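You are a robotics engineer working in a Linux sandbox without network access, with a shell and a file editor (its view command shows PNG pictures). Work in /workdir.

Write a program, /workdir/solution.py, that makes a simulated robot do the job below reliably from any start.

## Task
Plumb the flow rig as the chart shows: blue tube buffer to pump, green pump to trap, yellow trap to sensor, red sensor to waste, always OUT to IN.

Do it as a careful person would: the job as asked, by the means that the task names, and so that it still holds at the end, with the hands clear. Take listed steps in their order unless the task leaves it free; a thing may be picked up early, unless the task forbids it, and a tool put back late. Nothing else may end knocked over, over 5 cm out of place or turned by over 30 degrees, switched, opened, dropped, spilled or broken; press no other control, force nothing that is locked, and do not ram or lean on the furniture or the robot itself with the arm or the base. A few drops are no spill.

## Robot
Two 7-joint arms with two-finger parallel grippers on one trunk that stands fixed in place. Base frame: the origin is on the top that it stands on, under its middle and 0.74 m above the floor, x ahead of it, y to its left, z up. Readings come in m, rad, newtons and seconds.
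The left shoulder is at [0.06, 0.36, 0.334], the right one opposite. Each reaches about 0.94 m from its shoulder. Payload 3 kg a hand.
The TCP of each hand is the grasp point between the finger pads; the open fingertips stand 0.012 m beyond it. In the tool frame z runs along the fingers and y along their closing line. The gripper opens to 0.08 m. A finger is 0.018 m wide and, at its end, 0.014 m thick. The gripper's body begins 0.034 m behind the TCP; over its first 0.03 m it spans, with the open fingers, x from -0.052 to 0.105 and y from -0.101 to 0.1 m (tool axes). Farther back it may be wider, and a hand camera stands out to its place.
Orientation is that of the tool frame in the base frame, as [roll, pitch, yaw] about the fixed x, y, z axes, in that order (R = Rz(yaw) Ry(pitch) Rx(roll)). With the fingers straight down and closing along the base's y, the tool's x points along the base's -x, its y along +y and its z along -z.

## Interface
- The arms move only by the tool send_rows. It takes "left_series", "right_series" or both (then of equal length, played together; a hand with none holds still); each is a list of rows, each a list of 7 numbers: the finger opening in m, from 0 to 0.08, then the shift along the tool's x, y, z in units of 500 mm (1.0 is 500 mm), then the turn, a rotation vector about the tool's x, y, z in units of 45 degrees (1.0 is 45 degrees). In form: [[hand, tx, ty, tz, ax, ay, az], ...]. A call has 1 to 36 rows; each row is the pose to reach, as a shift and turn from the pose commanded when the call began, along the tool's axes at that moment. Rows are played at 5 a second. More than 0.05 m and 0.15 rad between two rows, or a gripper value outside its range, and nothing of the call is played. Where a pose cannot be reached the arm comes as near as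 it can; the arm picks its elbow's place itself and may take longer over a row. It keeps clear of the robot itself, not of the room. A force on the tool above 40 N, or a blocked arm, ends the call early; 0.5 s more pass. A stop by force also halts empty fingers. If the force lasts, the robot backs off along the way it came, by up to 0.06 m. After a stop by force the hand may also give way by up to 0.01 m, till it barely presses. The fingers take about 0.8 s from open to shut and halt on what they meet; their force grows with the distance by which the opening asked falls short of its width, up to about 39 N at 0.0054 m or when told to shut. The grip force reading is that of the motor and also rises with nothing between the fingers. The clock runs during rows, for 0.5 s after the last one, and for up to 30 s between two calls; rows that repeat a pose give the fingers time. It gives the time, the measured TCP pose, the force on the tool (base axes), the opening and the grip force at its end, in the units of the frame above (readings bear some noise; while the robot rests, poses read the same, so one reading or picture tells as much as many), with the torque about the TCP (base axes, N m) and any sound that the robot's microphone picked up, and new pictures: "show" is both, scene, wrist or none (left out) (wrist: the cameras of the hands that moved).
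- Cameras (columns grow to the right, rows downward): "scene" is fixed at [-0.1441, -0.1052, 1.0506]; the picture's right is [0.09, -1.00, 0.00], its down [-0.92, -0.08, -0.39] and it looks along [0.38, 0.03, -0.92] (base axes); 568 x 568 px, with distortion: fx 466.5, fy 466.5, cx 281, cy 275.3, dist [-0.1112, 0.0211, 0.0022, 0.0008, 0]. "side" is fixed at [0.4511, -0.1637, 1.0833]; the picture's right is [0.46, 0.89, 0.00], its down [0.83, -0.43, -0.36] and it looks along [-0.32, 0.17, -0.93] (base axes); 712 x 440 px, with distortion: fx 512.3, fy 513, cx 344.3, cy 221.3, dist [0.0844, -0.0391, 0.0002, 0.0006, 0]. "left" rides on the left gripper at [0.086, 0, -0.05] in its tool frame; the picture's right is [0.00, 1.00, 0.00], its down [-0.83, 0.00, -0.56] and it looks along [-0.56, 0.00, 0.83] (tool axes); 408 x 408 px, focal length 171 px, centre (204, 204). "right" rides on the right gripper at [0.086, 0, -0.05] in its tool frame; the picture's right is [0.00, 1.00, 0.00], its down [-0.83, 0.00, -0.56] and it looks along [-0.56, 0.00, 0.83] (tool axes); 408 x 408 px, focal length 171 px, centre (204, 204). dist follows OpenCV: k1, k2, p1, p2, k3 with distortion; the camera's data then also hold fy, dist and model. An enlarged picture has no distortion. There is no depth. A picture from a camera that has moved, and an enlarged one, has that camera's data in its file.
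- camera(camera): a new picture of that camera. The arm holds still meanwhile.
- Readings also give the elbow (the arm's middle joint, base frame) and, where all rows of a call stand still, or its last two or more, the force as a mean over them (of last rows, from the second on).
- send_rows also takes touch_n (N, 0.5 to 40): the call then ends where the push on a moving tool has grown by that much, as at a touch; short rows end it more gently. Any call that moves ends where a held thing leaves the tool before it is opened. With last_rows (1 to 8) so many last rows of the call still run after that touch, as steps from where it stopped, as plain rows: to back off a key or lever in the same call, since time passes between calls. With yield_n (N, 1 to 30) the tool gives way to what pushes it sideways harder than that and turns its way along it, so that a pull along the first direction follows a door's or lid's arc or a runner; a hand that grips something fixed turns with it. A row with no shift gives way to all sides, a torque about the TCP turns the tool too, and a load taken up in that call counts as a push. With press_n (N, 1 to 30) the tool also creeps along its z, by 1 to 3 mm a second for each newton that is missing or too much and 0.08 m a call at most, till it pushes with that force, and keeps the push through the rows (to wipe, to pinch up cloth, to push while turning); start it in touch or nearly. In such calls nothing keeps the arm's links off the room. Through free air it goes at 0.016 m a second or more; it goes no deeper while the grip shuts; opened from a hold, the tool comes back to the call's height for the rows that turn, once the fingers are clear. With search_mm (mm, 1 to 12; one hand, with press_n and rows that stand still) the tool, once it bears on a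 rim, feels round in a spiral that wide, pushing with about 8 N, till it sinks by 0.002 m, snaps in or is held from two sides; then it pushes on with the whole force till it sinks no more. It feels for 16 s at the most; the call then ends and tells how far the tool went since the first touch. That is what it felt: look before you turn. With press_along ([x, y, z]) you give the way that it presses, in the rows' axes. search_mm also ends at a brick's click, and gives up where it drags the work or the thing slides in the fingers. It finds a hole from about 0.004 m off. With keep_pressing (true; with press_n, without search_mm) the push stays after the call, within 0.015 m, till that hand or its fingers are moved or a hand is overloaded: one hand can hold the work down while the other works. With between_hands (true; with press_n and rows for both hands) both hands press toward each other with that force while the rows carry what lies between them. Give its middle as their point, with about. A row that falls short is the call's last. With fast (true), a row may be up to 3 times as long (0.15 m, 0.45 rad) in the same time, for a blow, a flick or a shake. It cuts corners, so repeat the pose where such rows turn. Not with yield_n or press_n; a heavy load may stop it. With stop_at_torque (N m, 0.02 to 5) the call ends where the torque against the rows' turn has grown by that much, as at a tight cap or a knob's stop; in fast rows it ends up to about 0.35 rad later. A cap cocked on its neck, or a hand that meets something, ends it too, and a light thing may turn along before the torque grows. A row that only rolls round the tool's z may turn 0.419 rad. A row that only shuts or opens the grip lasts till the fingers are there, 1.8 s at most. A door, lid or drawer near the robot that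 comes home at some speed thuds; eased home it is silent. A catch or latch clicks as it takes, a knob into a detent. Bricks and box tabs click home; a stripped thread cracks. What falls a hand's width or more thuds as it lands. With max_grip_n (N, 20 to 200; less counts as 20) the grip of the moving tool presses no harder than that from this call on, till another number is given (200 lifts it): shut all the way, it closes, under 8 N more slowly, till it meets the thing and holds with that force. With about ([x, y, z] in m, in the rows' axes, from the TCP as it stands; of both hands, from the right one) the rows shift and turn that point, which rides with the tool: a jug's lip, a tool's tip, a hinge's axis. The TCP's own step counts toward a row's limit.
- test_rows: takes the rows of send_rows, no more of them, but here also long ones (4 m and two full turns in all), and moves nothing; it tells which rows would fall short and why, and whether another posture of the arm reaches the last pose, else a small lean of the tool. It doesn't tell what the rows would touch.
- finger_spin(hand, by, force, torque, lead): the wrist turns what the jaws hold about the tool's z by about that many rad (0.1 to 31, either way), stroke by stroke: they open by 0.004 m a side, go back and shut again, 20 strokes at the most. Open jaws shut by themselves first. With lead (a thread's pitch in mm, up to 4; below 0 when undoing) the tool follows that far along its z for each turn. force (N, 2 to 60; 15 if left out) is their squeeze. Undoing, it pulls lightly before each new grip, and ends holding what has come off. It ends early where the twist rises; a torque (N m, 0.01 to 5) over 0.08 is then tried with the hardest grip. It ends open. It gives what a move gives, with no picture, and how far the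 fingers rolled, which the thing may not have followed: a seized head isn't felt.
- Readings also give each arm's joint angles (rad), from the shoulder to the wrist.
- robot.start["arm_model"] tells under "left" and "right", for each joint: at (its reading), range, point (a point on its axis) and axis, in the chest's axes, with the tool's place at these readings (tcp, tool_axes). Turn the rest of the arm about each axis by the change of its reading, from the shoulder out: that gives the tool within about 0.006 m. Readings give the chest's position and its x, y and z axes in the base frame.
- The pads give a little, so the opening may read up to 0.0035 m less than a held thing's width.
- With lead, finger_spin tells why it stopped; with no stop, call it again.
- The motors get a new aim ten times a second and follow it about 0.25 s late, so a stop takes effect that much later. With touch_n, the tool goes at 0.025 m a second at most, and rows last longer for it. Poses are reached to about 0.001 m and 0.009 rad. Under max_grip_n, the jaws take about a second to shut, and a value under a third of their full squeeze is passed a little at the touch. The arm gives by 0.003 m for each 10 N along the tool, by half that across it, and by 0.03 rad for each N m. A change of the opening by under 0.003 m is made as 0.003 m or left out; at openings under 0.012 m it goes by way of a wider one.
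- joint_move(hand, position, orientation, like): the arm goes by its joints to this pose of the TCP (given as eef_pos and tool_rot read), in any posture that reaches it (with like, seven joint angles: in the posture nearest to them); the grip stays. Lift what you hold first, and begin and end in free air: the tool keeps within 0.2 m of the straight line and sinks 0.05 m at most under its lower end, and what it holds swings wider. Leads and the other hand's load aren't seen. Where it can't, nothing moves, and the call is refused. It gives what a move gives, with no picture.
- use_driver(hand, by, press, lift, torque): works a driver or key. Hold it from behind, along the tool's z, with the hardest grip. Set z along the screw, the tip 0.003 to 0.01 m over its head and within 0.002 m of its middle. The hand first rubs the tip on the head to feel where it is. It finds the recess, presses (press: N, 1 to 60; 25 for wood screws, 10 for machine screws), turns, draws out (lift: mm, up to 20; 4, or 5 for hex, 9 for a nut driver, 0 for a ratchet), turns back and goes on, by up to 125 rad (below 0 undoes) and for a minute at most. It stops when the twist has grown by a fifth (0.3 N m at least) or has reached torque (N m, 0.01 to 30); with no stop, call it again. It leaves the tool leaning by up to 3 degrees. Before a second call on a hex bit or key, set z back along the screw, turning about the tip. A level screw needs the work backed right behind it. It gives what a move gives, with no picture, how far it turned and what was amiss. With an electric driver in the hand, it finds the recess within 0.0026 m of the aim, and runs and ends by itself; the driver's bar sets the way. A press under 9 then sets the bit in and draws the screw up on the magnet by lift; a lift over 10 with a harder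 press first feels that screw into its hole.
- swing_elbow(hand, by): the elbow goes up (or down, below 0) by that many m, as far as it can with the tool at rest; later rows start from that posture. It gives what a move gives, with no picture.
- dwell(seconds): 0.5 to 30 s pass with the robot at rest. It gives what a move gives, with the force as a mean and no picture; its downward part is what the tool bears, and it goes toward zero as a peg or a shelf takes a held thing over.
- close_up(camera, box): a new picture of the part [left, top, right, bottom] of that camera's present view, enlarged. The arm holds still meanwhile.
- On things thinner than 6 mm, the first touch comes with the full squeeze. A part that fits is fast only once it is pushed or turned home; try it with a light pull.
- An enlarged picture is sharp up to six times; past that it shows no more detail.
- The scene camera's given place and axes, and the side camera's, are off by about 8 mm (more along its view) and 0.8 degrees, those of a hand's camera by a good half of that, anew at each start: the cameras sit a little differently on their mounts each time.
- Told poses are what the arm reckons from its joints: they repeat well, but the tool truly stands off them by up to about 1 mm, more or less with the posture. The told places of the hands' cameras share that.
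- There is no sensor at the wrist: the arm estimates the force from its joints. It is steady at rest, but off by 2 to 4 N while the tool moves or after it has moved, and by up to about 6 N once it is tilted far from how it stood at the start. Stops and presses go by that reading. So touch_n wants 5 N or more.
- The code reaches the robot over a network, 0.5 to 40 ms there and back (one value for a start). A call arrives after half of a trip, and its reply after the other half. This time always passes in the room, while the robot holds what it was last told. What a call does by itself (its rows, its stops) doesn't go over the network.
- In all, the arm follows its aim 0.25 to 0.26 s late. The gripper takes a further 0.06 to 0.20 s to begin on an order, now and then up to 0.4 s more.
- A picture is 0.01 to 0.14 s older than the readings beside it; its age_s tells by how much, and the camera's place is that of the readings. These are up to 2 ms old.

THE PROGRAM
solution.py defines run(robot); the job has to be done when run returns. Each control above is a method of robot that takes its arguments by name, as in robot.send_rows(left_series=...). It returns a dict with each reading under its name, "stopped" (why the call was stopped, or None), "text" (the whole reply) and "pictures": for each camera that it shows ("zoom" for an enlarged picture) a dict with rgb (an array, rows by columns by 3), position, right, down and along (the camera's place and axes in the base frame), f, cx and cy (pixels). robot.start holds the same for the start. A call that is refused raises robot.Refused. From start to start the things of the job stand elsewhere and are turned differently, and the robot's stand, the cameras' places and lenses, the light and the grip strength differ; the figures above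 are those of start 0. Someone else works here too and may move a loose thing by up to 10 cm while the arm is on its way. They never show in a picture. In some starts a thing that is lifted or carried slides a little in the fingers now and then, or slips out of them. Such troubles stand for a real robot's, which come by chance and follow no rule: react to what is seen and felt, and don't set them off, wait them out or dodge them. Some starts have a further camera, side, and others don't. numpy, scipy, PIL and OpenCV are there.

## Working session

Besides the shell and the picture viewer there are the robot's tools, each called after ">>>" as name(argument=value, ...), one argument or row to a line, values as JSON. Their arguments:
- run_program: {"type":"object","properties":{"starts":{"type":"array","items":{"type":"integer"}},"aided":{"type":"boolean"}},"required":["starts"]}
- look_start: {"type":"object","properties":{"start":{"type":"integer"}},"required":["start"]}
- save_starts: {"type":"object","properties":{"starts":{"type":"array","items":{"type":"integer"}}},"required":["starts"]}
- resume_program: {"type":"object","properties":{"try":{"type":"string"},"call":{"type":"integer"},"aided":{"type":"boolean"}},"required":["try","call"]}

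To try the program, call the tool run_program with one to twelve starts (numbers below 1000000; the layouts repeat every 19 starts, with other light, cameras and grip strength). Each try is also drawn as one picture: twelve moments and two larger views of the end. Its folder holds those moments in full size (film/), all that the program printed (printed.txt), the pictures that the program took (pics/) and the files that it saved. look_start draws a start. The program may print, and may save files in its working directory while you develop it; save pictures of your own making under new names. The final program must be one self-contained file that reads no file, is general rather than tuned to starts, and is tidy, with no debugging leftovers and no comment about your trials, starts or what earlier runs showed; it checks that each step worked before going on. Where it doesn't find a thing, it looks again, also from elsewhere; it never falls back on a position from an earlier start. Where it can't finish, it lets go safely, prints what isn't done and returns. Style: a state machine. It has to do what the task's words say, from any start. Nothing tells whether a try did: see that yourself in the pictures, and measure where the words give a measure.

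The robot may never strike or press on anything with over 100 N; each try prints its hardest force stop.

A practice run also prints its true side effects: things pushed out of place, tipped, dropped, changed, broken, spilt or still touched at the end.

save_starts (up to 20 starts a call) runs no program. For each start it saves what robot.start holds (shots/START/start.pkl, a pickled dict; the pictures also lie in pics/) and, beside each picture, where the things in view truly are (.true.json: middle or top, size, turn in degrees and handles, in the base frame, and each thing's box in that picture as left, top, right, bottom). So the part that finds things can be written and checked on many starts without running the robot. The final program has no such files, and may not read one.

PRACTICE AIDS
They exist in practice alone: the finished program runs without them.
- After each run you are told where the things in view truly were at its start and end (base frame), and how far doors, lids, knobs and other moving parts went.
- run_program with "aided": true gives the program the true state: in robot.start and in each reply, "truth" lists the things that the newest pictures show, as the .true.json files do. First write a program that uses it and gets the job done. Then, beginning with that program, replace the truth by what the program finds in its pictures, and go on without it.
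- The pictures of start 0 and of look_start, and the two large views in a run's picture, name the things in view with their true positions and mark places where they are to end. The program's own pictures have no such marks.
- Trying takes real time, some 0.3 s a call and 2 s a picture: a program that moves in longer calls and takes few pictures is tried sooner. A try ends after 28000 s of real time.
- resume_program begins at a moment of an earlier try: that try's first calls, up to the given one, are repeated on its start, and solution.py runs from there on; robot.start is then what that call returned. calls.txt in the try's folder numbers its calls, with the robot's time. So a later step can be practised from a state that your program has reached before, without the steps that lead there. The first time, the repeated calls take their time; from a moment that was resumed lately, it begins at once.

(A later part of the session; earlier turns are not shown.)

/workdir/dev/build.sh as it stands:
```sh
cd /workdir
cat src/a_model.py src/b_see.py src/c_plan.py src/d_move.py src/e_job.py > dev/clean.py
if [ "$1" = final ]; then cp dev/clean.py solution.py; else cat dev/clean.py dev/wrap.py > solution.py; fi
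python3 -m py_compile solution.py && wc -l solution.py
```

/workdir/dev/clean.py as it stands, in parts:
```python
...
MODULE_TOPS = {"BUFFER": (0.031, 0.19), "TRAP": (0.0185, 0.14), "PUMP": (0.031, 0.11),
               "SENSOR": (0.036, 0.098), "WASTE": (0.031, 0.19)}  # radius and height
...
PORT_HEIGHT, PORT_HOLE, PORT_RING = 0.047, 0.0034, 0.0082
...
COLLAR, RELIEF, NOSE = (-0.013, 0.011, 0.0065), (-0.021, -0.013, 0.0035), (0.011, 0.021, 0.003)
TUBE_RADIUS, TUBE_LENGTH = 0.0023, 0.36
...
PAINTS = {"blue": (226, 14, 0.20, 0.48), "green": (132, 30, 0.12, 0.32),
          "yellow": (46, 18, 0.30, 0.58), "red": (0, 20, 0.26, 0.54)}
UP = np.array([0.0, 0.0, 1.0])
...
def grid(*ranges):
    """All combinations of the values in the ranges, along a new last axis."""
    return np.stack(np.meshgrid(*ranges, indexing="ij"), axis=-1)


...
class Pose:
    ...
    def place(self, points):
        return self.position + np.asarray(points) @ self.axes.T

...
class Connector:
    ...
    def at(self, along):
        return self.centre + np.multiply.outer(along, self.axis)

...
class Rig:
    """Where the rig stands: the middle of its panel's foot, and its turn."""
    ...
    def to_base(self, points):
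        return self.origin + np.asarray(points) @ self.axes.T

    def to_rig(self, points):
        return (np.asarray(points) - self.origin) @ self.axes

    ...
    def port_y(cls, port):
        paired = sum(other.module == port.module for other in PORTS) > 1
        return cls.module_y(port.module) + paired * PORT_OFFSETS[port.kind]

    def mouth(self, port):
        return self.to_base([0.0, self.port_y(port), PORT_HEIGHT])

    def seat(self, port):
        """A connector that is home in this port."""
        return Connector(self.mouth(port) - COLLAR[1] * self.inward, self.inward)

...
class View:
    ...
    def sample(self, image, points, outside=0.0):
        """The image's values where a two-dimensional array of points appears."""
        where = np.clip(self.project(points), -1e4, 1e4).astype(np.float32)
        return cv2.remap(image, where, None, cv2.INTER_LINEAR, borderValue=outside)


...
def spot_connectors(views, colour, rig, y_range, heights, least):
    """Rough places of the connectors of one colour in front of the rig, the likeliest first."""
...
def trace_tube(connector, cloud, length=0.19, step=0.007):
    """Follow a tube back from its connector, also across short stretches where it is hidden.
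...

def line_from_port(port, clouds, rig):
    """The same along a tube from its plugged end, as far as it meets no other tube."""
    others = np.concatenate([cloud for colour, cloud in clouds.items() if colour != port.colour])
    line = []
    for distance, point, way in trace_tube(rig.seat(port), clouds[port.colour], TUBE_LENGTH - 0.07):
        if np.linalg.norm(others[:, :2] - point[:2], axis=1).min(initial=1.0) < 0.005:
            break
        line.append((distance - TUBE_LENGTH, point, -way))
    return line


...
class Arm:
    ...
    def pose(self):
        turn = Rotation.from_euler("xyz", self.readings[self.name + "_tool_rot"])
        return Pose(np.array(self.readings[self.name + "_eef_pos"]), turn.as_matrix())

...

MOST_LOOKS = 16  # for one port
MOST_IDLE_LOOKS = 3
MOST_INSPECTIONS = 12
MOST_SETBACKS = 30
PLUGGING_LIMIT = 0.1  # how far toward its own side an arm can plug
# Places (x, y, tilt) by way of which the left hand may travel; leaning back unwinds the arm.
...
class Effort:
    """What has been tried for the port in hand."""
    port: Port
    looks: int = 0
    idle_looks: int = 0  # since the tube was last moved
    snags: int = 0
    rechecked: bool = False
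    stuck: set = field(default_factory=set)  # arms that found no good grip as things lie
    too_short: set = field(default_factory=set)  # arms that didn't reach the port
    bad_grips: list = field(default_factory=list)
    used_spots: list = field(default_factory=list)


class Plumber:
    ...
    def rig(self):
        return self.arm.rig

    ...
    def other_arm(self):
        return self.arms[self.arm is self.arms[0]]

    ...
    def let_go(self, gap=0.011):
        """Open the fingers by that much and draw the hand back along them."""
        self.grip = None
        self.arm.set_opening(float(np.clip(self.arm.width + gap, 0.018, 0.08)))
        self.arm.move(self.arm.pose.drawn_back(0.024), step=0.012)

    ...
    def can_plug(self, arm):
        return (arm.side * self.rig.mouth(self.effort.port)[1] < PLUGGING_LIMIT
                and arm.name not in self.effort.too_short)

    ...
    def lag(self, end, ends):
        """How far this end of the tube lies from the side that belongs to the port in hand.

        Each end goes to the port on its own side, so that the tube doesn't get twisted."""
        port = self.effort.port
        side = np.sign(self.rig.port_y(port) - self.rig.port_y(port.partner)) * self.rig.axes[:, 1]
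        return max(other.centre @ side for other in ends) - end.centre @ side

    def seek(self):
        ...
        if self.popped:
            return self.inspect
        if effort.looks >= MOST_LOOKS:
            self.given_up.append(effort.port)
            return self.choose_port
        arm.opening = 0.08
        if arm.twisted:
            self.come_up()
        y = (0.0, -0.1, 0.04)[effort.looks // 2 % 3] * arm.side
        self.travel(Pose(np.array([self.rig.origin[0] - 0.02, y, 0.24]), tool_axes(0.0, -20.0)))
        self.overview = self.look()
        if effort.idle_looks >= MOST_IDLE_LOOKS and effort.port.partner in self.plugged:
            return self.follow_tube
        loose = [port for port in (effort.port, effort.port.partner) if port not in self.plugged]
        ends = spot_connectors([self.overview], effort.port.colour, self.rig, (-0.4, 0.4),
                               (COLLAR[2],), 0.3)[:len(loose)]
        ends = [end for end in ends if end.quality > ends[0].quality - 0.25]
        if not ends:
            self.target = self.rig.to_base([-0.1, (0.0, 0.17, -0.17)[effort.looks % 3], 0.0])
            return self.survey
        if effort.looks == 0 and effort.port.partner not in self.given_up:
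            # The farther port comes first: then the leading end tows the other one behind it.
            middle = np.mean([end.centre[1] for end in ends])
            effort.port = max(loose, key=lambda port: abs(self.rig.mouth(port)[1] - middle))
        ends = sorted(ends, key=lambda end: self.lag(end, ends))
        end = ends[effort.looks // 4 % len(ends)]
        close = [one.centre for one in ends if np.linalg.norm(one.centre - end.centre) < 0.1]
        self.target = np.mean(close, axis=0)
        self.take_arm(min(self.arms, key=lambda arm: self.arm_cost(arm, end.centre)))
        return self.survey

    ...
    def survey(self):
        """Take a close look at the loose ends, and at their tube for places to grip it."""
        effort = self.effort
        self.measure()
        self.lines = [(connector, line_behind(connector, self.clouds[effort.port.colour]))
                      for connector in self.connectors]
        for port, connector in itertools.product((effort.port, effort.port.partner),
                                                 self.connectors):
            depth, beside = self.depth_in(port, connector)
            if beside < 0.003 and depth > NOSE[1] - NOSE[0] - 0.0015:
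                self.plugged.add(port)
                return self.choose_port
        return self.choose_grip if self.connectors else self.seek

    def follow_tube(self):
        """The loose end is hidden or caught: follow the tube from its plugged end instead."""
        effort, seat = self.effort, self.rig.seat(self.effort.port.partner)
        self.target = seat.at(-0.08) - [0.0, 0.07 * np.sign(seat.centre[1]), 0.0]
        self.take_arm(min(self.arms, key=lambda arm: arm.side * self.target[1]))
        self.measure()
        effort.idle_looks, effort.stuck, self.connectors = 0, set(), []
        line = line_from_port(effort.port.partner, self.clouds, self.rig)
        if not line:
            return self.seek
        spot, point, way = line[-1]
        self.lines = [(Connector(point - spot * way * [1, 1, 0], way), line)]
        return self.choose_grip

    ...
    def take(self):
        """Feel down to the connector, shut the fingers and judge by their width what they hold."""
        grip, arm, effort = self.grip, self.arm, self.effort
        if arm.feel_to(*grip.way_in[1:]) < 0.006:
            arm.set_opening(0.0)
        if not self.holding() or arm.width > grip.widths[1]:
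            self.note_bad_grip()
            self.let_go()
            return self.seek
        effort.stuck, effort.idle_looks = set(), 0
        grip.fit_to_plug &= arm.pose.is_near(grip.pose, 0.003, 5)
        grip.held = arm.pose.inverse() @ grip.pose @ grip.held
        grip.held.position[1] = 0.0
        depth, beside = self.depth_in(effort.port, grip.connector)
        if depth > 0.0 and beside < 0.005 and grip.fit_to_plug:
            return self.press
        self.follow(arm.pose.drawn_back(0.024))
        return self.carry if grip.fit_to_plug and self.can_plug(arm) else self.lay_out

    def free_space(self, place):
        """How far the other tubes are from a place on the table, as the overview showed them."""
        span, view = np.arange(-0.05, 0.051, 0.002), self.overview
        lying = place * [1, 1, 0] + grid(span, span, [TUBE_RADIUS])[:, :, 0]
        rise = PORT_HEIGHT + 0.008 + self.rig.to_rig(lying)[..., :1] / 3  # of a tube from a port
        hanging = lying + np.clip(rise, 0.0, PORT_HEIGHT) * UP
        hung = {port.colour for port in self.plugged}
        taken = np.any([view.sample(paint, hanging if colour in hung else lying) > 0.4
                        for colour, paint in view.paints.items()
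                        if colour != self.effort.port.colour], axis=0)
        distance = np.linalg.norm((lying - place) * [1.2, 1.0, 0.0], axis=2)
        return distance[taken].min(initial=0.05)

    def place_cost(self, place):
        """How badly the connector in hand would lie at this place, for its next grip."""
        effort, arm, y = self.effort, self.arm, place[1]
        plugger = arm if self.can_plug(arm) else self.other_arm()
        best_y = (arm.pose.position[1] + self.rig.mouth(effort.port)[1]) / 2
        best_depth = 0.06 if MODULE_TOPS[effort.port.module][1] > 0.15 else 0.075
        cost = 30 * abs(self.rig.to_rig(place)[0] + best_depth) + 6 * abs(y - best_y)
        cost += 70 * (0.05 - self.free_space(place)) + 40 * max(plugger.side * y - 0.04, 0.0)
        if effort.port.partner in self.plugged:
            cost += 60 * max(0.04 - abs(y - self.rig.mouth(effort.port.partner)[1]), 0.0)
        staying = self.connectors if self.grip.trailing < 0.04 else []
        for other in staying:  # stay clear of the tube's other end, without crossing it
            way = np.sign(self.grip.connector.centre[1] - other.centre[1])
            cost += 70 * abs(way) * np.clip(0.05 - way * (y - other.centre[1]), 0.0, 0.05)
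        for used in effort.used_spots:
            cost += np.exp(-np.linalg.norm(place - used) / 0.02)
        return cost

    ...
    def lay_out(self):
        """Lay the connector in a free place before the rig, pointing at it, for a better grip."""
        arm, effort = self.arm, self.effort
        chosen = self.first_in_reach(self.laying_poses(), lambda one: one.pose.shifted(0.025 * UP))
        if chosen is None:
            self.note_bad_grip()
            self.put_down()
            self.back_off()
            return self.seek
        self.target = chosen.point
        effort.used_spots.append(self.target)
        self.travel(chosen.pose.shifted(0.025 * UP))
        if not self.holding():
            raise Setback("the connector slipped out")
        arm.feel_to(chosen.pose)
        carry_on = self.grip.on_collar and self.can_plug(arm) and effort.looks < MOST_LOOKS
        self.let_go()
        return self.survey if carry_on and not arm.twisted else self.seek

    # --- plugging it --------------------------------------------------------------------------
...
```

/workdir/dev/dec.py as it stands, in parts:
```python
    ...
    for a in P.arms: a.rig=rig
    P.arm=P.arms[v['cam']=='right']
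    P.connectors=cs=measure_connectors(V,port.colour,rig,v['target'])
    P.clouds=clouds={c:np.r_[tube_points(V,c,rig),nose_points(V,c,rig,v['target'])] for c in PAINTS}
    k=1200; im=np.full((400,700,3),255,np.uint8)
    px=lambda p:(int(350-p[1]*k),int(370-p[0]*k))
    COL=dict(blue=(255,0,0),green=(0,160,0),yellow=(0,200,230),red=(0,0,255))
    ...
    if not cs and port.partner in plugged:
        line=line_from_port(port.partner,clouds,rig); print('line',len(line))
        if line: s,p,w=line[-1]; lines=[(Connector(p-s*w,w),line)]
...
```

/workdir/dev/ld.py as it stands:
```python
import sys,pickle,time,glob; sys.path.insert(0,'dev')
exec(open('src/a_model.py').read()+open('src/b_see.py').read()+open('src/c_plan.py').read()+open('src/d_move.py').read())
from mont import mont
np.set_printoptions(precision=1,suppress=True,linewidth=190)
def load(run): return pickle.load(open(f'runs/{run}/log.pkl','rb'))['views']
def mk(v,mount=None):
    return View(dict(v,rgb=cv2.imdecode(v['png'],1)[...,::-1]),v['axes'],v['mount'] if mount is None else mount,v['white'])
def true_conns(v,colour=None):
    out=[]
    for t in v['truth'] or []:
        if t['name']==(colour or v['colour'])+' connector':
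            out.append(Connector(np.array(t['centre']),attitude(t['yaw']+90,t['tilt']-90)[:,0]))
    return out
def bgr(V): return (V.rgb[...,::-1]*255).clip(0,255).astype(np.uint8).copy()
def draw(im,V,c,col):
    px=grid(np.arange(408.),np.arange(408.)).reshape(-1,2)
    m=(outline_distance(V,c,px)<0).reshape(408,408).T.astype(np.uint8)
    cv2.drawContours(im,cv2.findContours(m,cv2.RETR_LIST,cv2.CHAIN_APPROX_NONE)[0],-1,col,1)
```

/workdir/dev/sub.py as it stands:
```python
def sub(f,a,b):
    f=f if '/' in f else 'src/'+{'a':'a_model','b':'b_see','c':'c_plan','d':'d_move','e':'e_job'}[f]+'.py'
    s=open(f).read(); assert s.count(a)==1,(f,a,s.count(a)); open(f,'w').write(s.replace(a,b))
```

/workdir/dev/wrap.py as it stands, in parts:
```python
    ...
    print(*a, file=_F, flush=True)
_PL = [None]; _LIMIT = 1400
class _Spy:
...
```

```bash
cd /workdir && python3 - <<'EOF'
exec(open('dev/sub.py').read())
sub('a','''    def seat(self, port):''','''    def outward(self, port):
        """The way along the panel from the port's partner to the port."""
        return np.sign(self.port_y(port) - self.port_y(port.partner)) * self.axes[:, 1]

    def seat(self, port):''')
sub('c','''def line_from_port(port, clouds, rig):
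    """The same along a tube from its plugged end, as far as it meets no other tube."""
    others = np.concatenate([cloud for colour, cloud in clouds.items() if colour != port.colour])
    line = []
    for distance, point, way in trace_tube(rig.seat(port), clouds[port.colour], TUBE_LENGTH - 0.07):
''','''def line_from(anchor, colour, clouds):
    """The same along a tube from its other end, as far as it meets no other tube."""
    others = np.concatenate([cloud for name, cloud in clouds.items() if name != colour])
    line = []
    for distance, point, way in trace_tube(anchor, clouds[colour], TUBE_LENGTH - 0.07):
''')
sub('e','''MOST_LOOKS = 16  # for one port
''','''MOST_LOOKS = 24  # for one port
MOST_PARKING_LOOKS = 10
''')
sub('e','''PLUGGING_LIMIT = 0.1 ''','''PARKING = 0.085  # how far beyond its port an end is laid that has to wait
PLUGGING_LIMIT = 0.1 ''')
sub('e','''    rechecked: bool = False
''','''    rechecked: bool = False
    parking: bool = False  # the end for this port is only to be laid out of the way
    parked: Connector = None  # the tube's other end, once it lies there
''')
sub('e','''        port = self.effort.port
        side = np.sign(self.rig.port_y(port) - self.rig.port_y(port.partner)) * self.rig.axes[:, 1]
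        return max(other.centre @ side for other in ends) - end.centre @ side
''','''        side = self.rig.outward(self.effort.port)
        return max(other.centre @ side for other in ends) - end.centre @ side

    def loops_round(self, port):
        """The number of plugged tubes whose two ends lie to either side of the port."""
        return sum(Rig.port_y(other) < Rig.port_y(port) < Rig.port_y(other.partner)
                   for other in self.plugged if other.partner in self.plugged)

    @property
    def anchor(self):
        """The other end of the tube in hand, if that is plugged or parked."""
        partner = self.effort.port.partner
        return self.rig.seat(partner) if partner in self.plugged else self.effort.parked

    def order_ends(self, ends):
        """Decide which port of a loose tube comes first: the farther, as its end tows the other.

        But there is no room to handle an end before a port that lies amid other tubes. That port
        comes first, from the open side, after the other end has been parked out of the way."""
        effort = self.effort
        easy, hard = sorted((effort.port, effort.port.partner), key=self.loops_round)
        effort.parking, effort.parked = False, None
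        if easy in self.given_up or hard in self.given_up:
            return
        if self.loops_round(hard) - self.loops_round(easy) > 1:
            beyond = [(end.centre - self.rig.mouth(easy)) @ self.rig.outward(easy) for end in ends]
            if max(beyond) > PARKING - 0.035 or (len(ends) > 1 and min(beyond) > -0.03):
                effort.parked = ends[np.argmax(beyond)]
            effort.parking = effort.parked is None and effort.looks < MOST_PARKING_LOOKS
            effort.port = easy if effort.parking else hard
        elif effort.looks == 0:
            middle = np.mean([end.centre[1] for end in ends])
            effort.port = max(easy, hard, key=lambda port: abs(self.rig.mouth(port)[1] - middle))
''')
sub('e','''        y = (0.0, -0.1, 0.04)[effort.looks // 2 % 3] * arm.side
''','''        y = (0.0, -0.1, 0.04)[effort.idle_looks // 2 % 3] * arm.side
''')
sub('e','''        if effort.idle_looks >= MOST_IDLE_LOOKS and effort.port.partner in self.plugged:
            return self.follow_tube
        loose''','''        loose''')
sub('e','''        if not ends:
            self.target = self.rig.to_base([-0.1, (0.0, 0.17, -0.17)[effort.looks % 3], 0.0])
            return self.survey
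        if effort.looks == 0 and effort.port.partner not in self.given_up:
            # The farther port comes first: then the leading end tows the other one behind it.
            middle = np.mean([end.centre[1] for end in ends])
            effort.port = max(loose, key=lambda port: abs(self.rig.mouth(port)[1] - middle))
        ends = sorted(ends, key=lambda end: self.lag(end, ends))
        end = ends[effort.looks // 4 % len(ends)]
''','''        if ends and len(loose) > 1:
            self.order_ends(ends)
        if effort.idle_looks >= MOST_IDLE_LOOKS and self.anchor:
            return self.follow_tube
        ends = [end for end in ends if end is not effort.parked]
        if not ends:
            self.target = self.rig.to_base([-0.1, (0.0, 0.17, -0.17)[effort.idle_looks % 3], 0.0])
            return self.survey
        ends = sorted(ends, key=lambda end: self.lag(end, ends))
        end = ends[effort.idle_looks // 2 % len(ends)]
''')
sub('e','''                      for connector in self.connectors]
        for port, connector''','''                      for connector in self.connectors if effort.parked is None
                      or np.linalg.norm(connector.centre - effort.parked.centre) > 0.012]
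        for port, connector''')
sub('e','''        return self.choose_grip if self.connectors else self.seek
''','''        return self.choose_grip if self.lines else self.seek
''')
sub('e','''        """The loose end is hidden or caught: follow the tube from its plugged end instead."""
        effort, seat = self.effort, self.rig.seat(self.effort.port.partner)
        self.target = seat.at(-0.08) - [0.0, 0.07 * np.sign(seat.centre[1]), 0.0]
''','''        """The loose end is hidden or caught: follow the tube from its other end instead."""
        effort, anchor = self.effort, self.anchor
        self.target = anchor.at(-0.08) + 0.07 * self.rig.outward(effort.port)
''')
sub('e','''line_from_port(effort.port.partner, self.clouds, self.rig)''','''line_from(anchor, effort.port.colour, self.clouds)''')
sub('e','''        return self.carry if grip.fit_to_plug and self.can_plug(arm) else self.lay_out
''','''        ready = grip.fit_to_plug and self.can_plug(arm) and not effort.parking
        return self.carry if ready else self.lay_out
''')
sub('e','''        span, view = np.arange(-0.05, 0.051, 0.002), self.overview
        lying = place * [1, 1, 0] + grid(span, span, [TUBE_RADIUS])[:, :, 0]
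        rise = PORT_HEIGHT + 0.008 + self.rig.to_rig(lying)[..., :1] / 3  # of a tube from a port
        hanging = lying + np.clip(rise, 0.0, PORT_HEIGHT) * UP
        hung = {port.colour for port in self.plugged}
        taken = np.any([view.sample(paint, hanging if colour in hung else lying) > 0.4
                        for colour, paint in view.paints.items()
                        if colour != self.effort.port.colour], axis=0)
        distance = np.linalg.norm((lying - place) * [1.2, 1.0, 0.0], axis=2)
        return distance[taken].min(initial=0.05)
''','''        offsets = grid(np.arange(-0.08, 0.05, 0.002), np.arange(-0.05, 0.051, 0.002), [0.0])[:, :, 0]
        lying = np.r_[place[:2], TUBE_RADIUS] + offsets
        rise = PORT_HEIGHT + 0.008 + self.rig.to_rig(lying)[..., :1] / 3  # of a tube from a port
        hanging = lying + np.clip(rise, 0.0, PORT_HEIGHT) * UP
        (x, y, _), view, free = np.moveaxis(offsets, -1, 0), self.overview, 0.05
        for colour in set(PAINTS) - {self.effort.port.colour}:
            hung = any(port.colour == colour for port in self.plugged)
            taken = view.sample(view.paints[colour], hanging if hung else lying) > 0.4
            tail = 0.04 * hung  # a hanging tube would also prop up the tube behind the connector
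            free = np.hypot(1.2 * (x - np.clip(x, -tail, 0.0)), y)[taken].min(initial=free)
        return free

    def lane(self):
        """The y at which the connector in hand would best be laid, and the cost per metre off it."""
        effort, port = self.effort, self.effort.port
        if effort.parking:
            return (self.rig.mouth(port) + PARKING * self.rig.outward(port))[1], 25.0
        if effort.parked:
            return self.rig.mouth(port.partner)[1], 25.0
        if len(self.plugged) > 1 and not self.loops_round(port):
            return self.rig.mouth(port)[1], 15.0
        return (self.arm.pose.position[1] + self.rig.mouth(port)[1]) / 2, 6.0
''')
sub('e','''        effort, arm, y = self.effort, self.arm, place[1]
        plugger = arm if self.can_plug(arm) else self.other_arm()
        best_y = (arm.pose.position[1] + self.rig.mouth(effort.port)[1]) / 2
        best_depth = 0.06 if MODULE_TOPS[effort.port.module][1] > 0.15 else 0.075
        cost = 30 * abs(self.rig.to_rig(place)[0] + best_depth) + 6 * abs(y - best_y)
        cost += 70 * (0.05 - self.free_space(place)) + 40 * max(plugger.side * y - 0.04, 0.0)
        if effort.port.partner in self.plugged:
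            cost += 60 * max(0.04 - abs(y - self.rig.mouth(effort.port.partner)[1]), 0.0)
        staying = self.connectors if self.grip.trailing < 0.04 else []
        for other in staying:  # stay clear of the tube's other end, without crossing it
            way = np.sign(self.grip.connector.centre[1] - other.centre[1])
            cost += 70 * abs(way) * np.clip(0.05 - way * (y - other.centre[1]), 0.0, 0.05)
''','''        effort, y, (lane, price) = self.effort, place[1], self.lane()
        best_depth = 0.06 if MODULE_TOPS[effort.port.module][1] > 0.15 else 0.075
        cost = 30 * abs(self.rig.to_rig(place)[0] + best_depth) + price * abs(y - lane)
        cost += 70 * (0.05 - self.free_space(place))
        cost += 40 * min(max(arm.side * y - 0.04, 0.0) for arm in self.arms if self.can_plug(arm))
        others = [one for one in self.connectors
                  if one is not self.grip.connector and self.grip.trailing < 0.04]
        for other in [self.anchor] if self.anchor else others:  # keep to the port's side of it
            cost += 70 * np.clip(0.05 - (place - other.centre) @ self.rig.outward(effort.port), 0, 0.04)
''')
sub('e','''        carry_on = self.grip.on_collar and self.can_plug(arm) and effort.looks < MOST_LOOKS
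        self.let_go()
        return self.survey if carry_on and not arm.twisted else self.seek
''','''        carry_on = self.grip.on_collar and self.can_plug(arm) and not effort.parking
        self.let_go()
        return self.survey if carry_on and effort.looks < MOST_LOOKS and not arm.twisted else self.seek
''')
EOF
sed -i 's/_LIMIT = 1400/_LIMIT = 2000/' dev/wrap.py; sh dev/build.sh; awk 'length>100' dev/clean.py; grep -n "too_short" src/*.py
```

```text
1822 solution.py
        offsets = grid(np.arange(-0.08, 0.05, 0.002), np.arange(-0.05, 0.051, 0.002), [0.0])[:, :, 0]
        """The y at which the connector in hand would best be laid, and the cost per metre off it."""
            cost += 70 * np.clip(0.05 - (place - other.centre) @ self.rig.outward(effort.port), 0, 0.04)
        return self.survey if carry_on and effort.looks < MOST_LOOKS and not arm.twisted else self.seek
src/e_job.py:33:    too_short: set = field(default_factory=set)  # arms that didn't reach the port
src/e_job.py:237:                and arm.name not in self.effort.too_short)
src/e_job.py:628:            self.effort.too_short = {self.arm.name} if self.can_plug(self.other_arm()) else set()
```

```bash
cd /workdir && python3 - <<'EOF'
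exec(open('dev/sub.py').read())
sub('e','''        offsets = grid(np.arange(-0.08, 0.05, 0.002), np.arange(-0.05, 0.051, 0.002), [0.0])[:, :, 0]
''','''        offsets = 0.002 * grid(np.arange(-40, 26), np.arange(-25, 26), [0.0])[:, :, 0]
''')
sub('e','''The y at which the connector in hand would best be laid, and the cost per metre off it.''','''The y at which the connector in hand is best laid, and the cost per metre off it.''')
sub('e','''        cost += 40 * min(max(arm.side * y - 0.04, 0.0) for arm in self.arms if self.can_plug(arm))
''','''        sides = [arm.side for arm in self.arms if self.can_plug(arm)]
        cost += 40 * max(sum(sides) * y - 0.04, 0.0)  # within easy reach of an arm that can plug
''')
sub('e','''        for other in [self.anchor] if self.anchor else others:  # keep to the port's side of it
            cost += 70 * np.clip(0.05 - (place - other.centre) @ self.rig.outward(effort.port), 0, 0.04)
''','''        for other in [self.anchor] if self.anchor else others:  # keep to the port's side of it
            apart = (place - other.centre) @ self.rig.outward(effort.port)
            cost += 70 * np.clip(0.05 - apart, 0.0, 0.04)
''')
sub('e','''        carry_on = self.grip.on_collar and self.can_plug(arm) and not effort.parking
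        self.let_go()
        return self.survey if carry_on and effort.looks < MOST_LOOKS and not arm.twisted else self.seek
''','''        carry_on = self.grip.on_collar and self.can_plug(arm) and effort.looks < MOST_LOOKS
        self.let_go()
        return self.survey if carry_on and not (effort.parking or arm.twisted) else self.seek
''')
sub('dev/dec.py','line_from_port(port.partner,clouds,rig)','line_from(rig.seat(port.partner),port.colour,clouds)')
sub('dev/dec.py','''    P.arm=P.arms[v['cam']=='right']
''','''    P.arm=P.arms[v['cam']=='right']
    if port.partner not in plugged:
        e=spot_connectors([O],port.colour,rig,(-0.4,0.4),(COLLAR[2],),0.3)[:2]; e=[x for x in e if x.quality>e[0].quality-0.25]
        if e: P.order_ends(e); port=P.effort.port; print('parking',P.effort.parking,P.effort.parked)
''')
EOF
sh dev/build.sh; awk 'length>100' dev/clean.py; python3 dev/dec.py 028_start49:45 028_start50:43 028_start52:48 028_start53:48 028_start54:35 028_start55:76 029_start38:54 029_start39:51 029_start40:40 029_start42:45 029_start43:40 029_start44:60 | cut -c1-220
```

```text
1824 solution.py
parking True None
028_start49:45 yellow tube in SENSOR IN right [(array([0.167, 0.234, 0.006]), 36), (array([0.195, 0.194, 0.006]), 35)] 1418 1.2
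     -0.007 [0.189 0.19  0.015] yaw 35 tilt 22 cost 4.8 plug -> [(array([ 0.198, -0.075,  0.017]), 0, array([ 0.205, -0.075,  0.006]), 3.0)] 0.7
     -0.037 [0.166 0.174 0.015] yaw 38 tilt 13 cost 7.91  -> [(array([ 0.168, -0.075,  0.02 ]), 0, array([ 0.205, -0.075,  0.006]), 3.0)] 0.6
     -0.151 [0.076 0.103 0.015] yaw 30 tilt -15 cost 7.15  -> [(array([ 0.125, -0.19 ,  0.033]), 75, array([ 0.155, -0.045,  0.006]), 10.2)] 0.7
parking True None
028_start50:43 yellow tube in SENSOR IN right [(array([0.216, 0.184, 0.006]), -6), (array([0.211, 0.135, 0.006]), -6)] 1195 1.3
     -0.007 [0.209 0.185 0.015] yaw -6 tilt 7 cost 4.66 plug -> [(array([ 0.198, -0.075,  0.016]), 0, array([ 0.205, -0.075,  0.006]), 3.0)] 0.8
     -0.084 [0.132 0.193 0.016] yaw -22 tilt -28 cost 8.74  -> [(array([ 0.153, -0.075,  0.021]), -30, array([ 0.206, -0.081,  0.006]), 4.9)] 0.8
     -0.133 [0.079 0.145 0.016] yaw -3 tilt -28 cost 6.69  -> [(array([ 0.098, -0.162,  0.021]), 45, array([ 0.16 , -0.05 ,  0.006]), 8.7)] 0.8
parking True None
028_start52:48 yellow tube in SENSOR IN right [(array([0.176, 0.244, 0.006]), 18), (array([0.183, 0.2  , 0.006]), 20)] 1037 1.1
     -0.007 [0.169 0.242 0.016] yaw 48 tilt 26 cost 6.84 plug -> [(array([ 0.198, -0.075,  0.017]), 0, array([ 0.205, -0.075,  0.006]), 3.2)] 0.6
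     -0.021 [0.156 0.237 0.015] yaw 18 tilt -15 cost 10.22  -> [(array([ 0.184, -0.075,  0.016]), 0, array([ 0.205, -0.075,  0.006]), 3.0)] 0.8
     -0.155 [0.039 0.153 0.016] yaw -12 tilt -28 cost 7.65  -> [(array([ 0.124, -0.208,  0.021]), 75, array([ 0.152, -0.055,  0.006]), 10.6)] 0.8
parking True None
028_start53:48 yellow tube in SENSOR IN right [(array([0.229, 0.2  , 0.006]), 16), (array([0.24 , 0.15 , 0.007]), 17)] 949 1.0
     -0.011 [0.23  0.147 0.017] yaw 17 tilt 18 cost 6.47 plug -> [(array([ 0.194, -0.075,  0.016]), 0, array([ 0.205, -0.075,  0.006]), 3.0)] 0.7
     -0.039 [0.203 0.14  0.015] yaw 16 tilt 13 cost 6.93  -> [(array([ 0.166, -0.075,  0.017]), 0, array([ 0.205, -0.075,  0.006]), 3.0)] 0.7
     -0.096 [0.149 0.123 0.013] yaw 16 tilt 0 cost 7.18  -> [(array([ 0.138, -0.075,  0.018]), -30, array([ 0.197, -0.07 ,  0.007]), 5.9)] 0.7
parking True None
028_start54:35 yellow tube in SENSOR IN right [(array([0.176, 0.243, 0.006]), 13), (array([0.182, 0.2  , 0.008]), 17)] 1040 1.1
     -0.007 [0.169 0.241 0.015] yaw 13 tilt 7 cost 6.92 plug -> [(array([ 0.198, -0.075,  0.016]), 0, array([ 0.205, -0.075,  0.006]), 3.0)] 0.8
     -0.044 [0.14  0.189 0.016] yaw -29 tilt -28 cost 7.05  -> [(array([ 0.162, -0.075,  0.018]), 0, array([ 0.205, -0.075,  0.006]), 3.0)] 0.8
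     -0.14 [0.048 0.163 0.016] yaw -19 tilt -28 cost 7.79  -> [(array([ 0.125, -0.178,  0.017]), 75, array([ 0.151, -0.041,  0.007]), 9.5)] 0.8
parking True None
028_start55:76 yellow tube in SENSOR IN right [(array([0.136, 0.225, 0.006]), 33), (array([0.16 , 0.177, 0.007]), 31)] 1389 1.2
     -0.007 [0.154 0.173 0.015] yaw 31 tilt 13 cost 6.48 plug -> [(array([ 0.197, -0.075,  0.016]), 0, array([ 0.204, -0.075,  0.006]), 3.0)] 0.7
     -0.069 [0.101 0.142 0.013] yaw 31 tilt 0 cost 5.04  -> [(array([ 0.146, -0.074,  0.018]), -15, array([ 0.203, -0.081,  0.007]), 3.8)] 0.7
     -0.092 [0.082 0.129 0.015] yaw 31 tilt -15 cost 5.53  -> [(array([ 0.152, -0.075,  0.02 ]), -30, array([ 0.199, -0.073,  0.007]), 5.9)] 0.8
parking True None
029_start38:54 yellow tube in SENSOR IN right [(array([0.255, 0.173, 0.006]), 5), (array([0.25 , 0.222, 0.006]), 6)] 645 0.8
     -0.029 [0.226 0.17  0.015] yaw 8 tilt 13 cost 4.29  -> [(array([ 0.176, -0.075,  0.016]), 0, array([ 0.205, -0.075,  0.006]), 3.0)] 0.7
     -0.148 [0.109 0.156 0.016] yaw 3 tilt -28 cost 7.1  -> [(array([ 0.11 , -0.187,  0.019]), 60, array([ 0.171, -0.052,  0.006]), 8.9)] 0.8
parking True None
029_start39:51 yellow tube in SENSOR IN right [(array([0.142, 0.193, 0.006]), 30), (array([0.17 , 0.156, 0.007]), 32)] 1590 1.5
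     0.005 [0.174 0.158 0.015] yaw 22 tilt -15 cost 5.09  -> [(array([ 0.208, -0.075,  0.019]), 0, array([ 0.205, -0.075,  0.006]), 3.3)] 0.8
     -0.088 [0.098 0.106 0.016] yaw 35 tilt -28 cost 5.47  -> [(array([ 0.153, -0.075,  0.017]), -30, array([ 0.201, -0.077,  0.007]), 5.4)] 0.8
     -0.096 [0.091 0.101 0.016] yaw 34 tilt -28 cost 5.7  -> [(array([ 0.153, -0.075,  0.017]), -30, array([ 0.2  , -0.069,  0.007]), 6.3)] 0.8
parking True None
029_start40:40 yellow tube in SENSOR IN right [(array([0.131, 0.192, 0.006]), -18), (array([0.113, 0.15 , 0.007]), -15)] 743 1.0
     -0.016 [0.116 0.197 0.016] yaw -38 tilt -28 cost 5.86  -> [(array([ 0.188, -0.075,  0.017]), 0, array([ 0.205, -0.075,  0.006]), 3.3)] 0.9
     -0.045 [0.07  0.162 0.016] yaw -14 tilt -28 cost 4.55  -> [(array([ 0.161, -0.075,  0.018]), 0, array([ 0.205, -0.075,  0.006]), 3.0)] 0.8
     -0.097 [0.019 0.175 0.016] yaw -16 tilt -28 cost 6.95  -> [(array([ 0.168, -0.075,  0.021]), -30, array([ 0.206, -0.071,  0.007]), 6.5)] 0.8
parking True None
029_start42:45 yellow tube in SENSOR IN right [(array([0.26 , 0.204, 0.006]), 2), (array([0.262, 0.154, 0.006]), 2)] 643 0.8
     -0.076 [0.187 0.15  0.015] yaw 5 tilt 13 cost 4.99  -> [(array([ 0.15 , -0.075,  0.033]), -15, array([ 0.209, -0.074,  0.006]), 4.5)] 0.6
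     -0.094 [0.169 0.149 0.015] yaw -13 tilt -15 cost 5.94  -> [(array([ 0.148, -0.063,  0.02 ]), -45, array([ 0.199, -0.073,  0.006]), 5.6)] 0.8
parking True None
029_start43:40 yellow tube in SENSOR IN right [(array([0.18 , 0.174, 0.006]), 16), (array([0.196, 0.126, 0.006]), 17)] 1446 1.3
     -0.011 [0.186 0.123 0.015] yaw 17 tilt 7 cost 7.78 plug -> [(array([ 0.194, -0.075,  0.016]), 0, array([ 0.205, -0.075,  0.006]), 3.0)] 0.8
     -0.045 [0.153 0.112 0.013] yaw 20 tilt 0 cost 7.09  -> [(array([ 0.159, -0.075,  0.016]), 0, array([ 0.205, -0.075,  0.006]), 3.0)] 0.7
     -0.122 [0.081 0.088 0.016] yaw 18 tilt -28 cost 6.38  -> [(array([ 0.088, -0.135,  0.018]), 30, array([ 0.154, -0.045,  0.006]), 8.5)] 0.8
parking True None
029_start44:60 yellow tube in SENSOR IN right [(array([0.184, 0.154, 0.006]), 31), (array([0.157, 0.195, 0.006]), 33)] 1552 1.4
     -0.007 [0.179 0.151 0.015] yaw 31 tilt 13 cost 0.0 plug -> [(array([ 0.197, -0.075,  0.016]), 0, array([ 0.204, -0.075,  0.006]), 3.2)] 0.8
     -0.021 [0.167 0.144 0.015] yaw 31 tilt 13 cost 3.97  -> [(array([ 0.183, -0.075,  0.016]), 0, array([ 0.204, -0.075,  0.006]), 3.2)] 0.7
     -0.128 [0.078 0.085 0.016] yaw 38 tilt -28 cost 6.58  -> [(array([ 0.097, -0.177,  0.02 ]), 45, array([ 0.15 , -0.068,  0.006]), 9.3)] 0.8
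```

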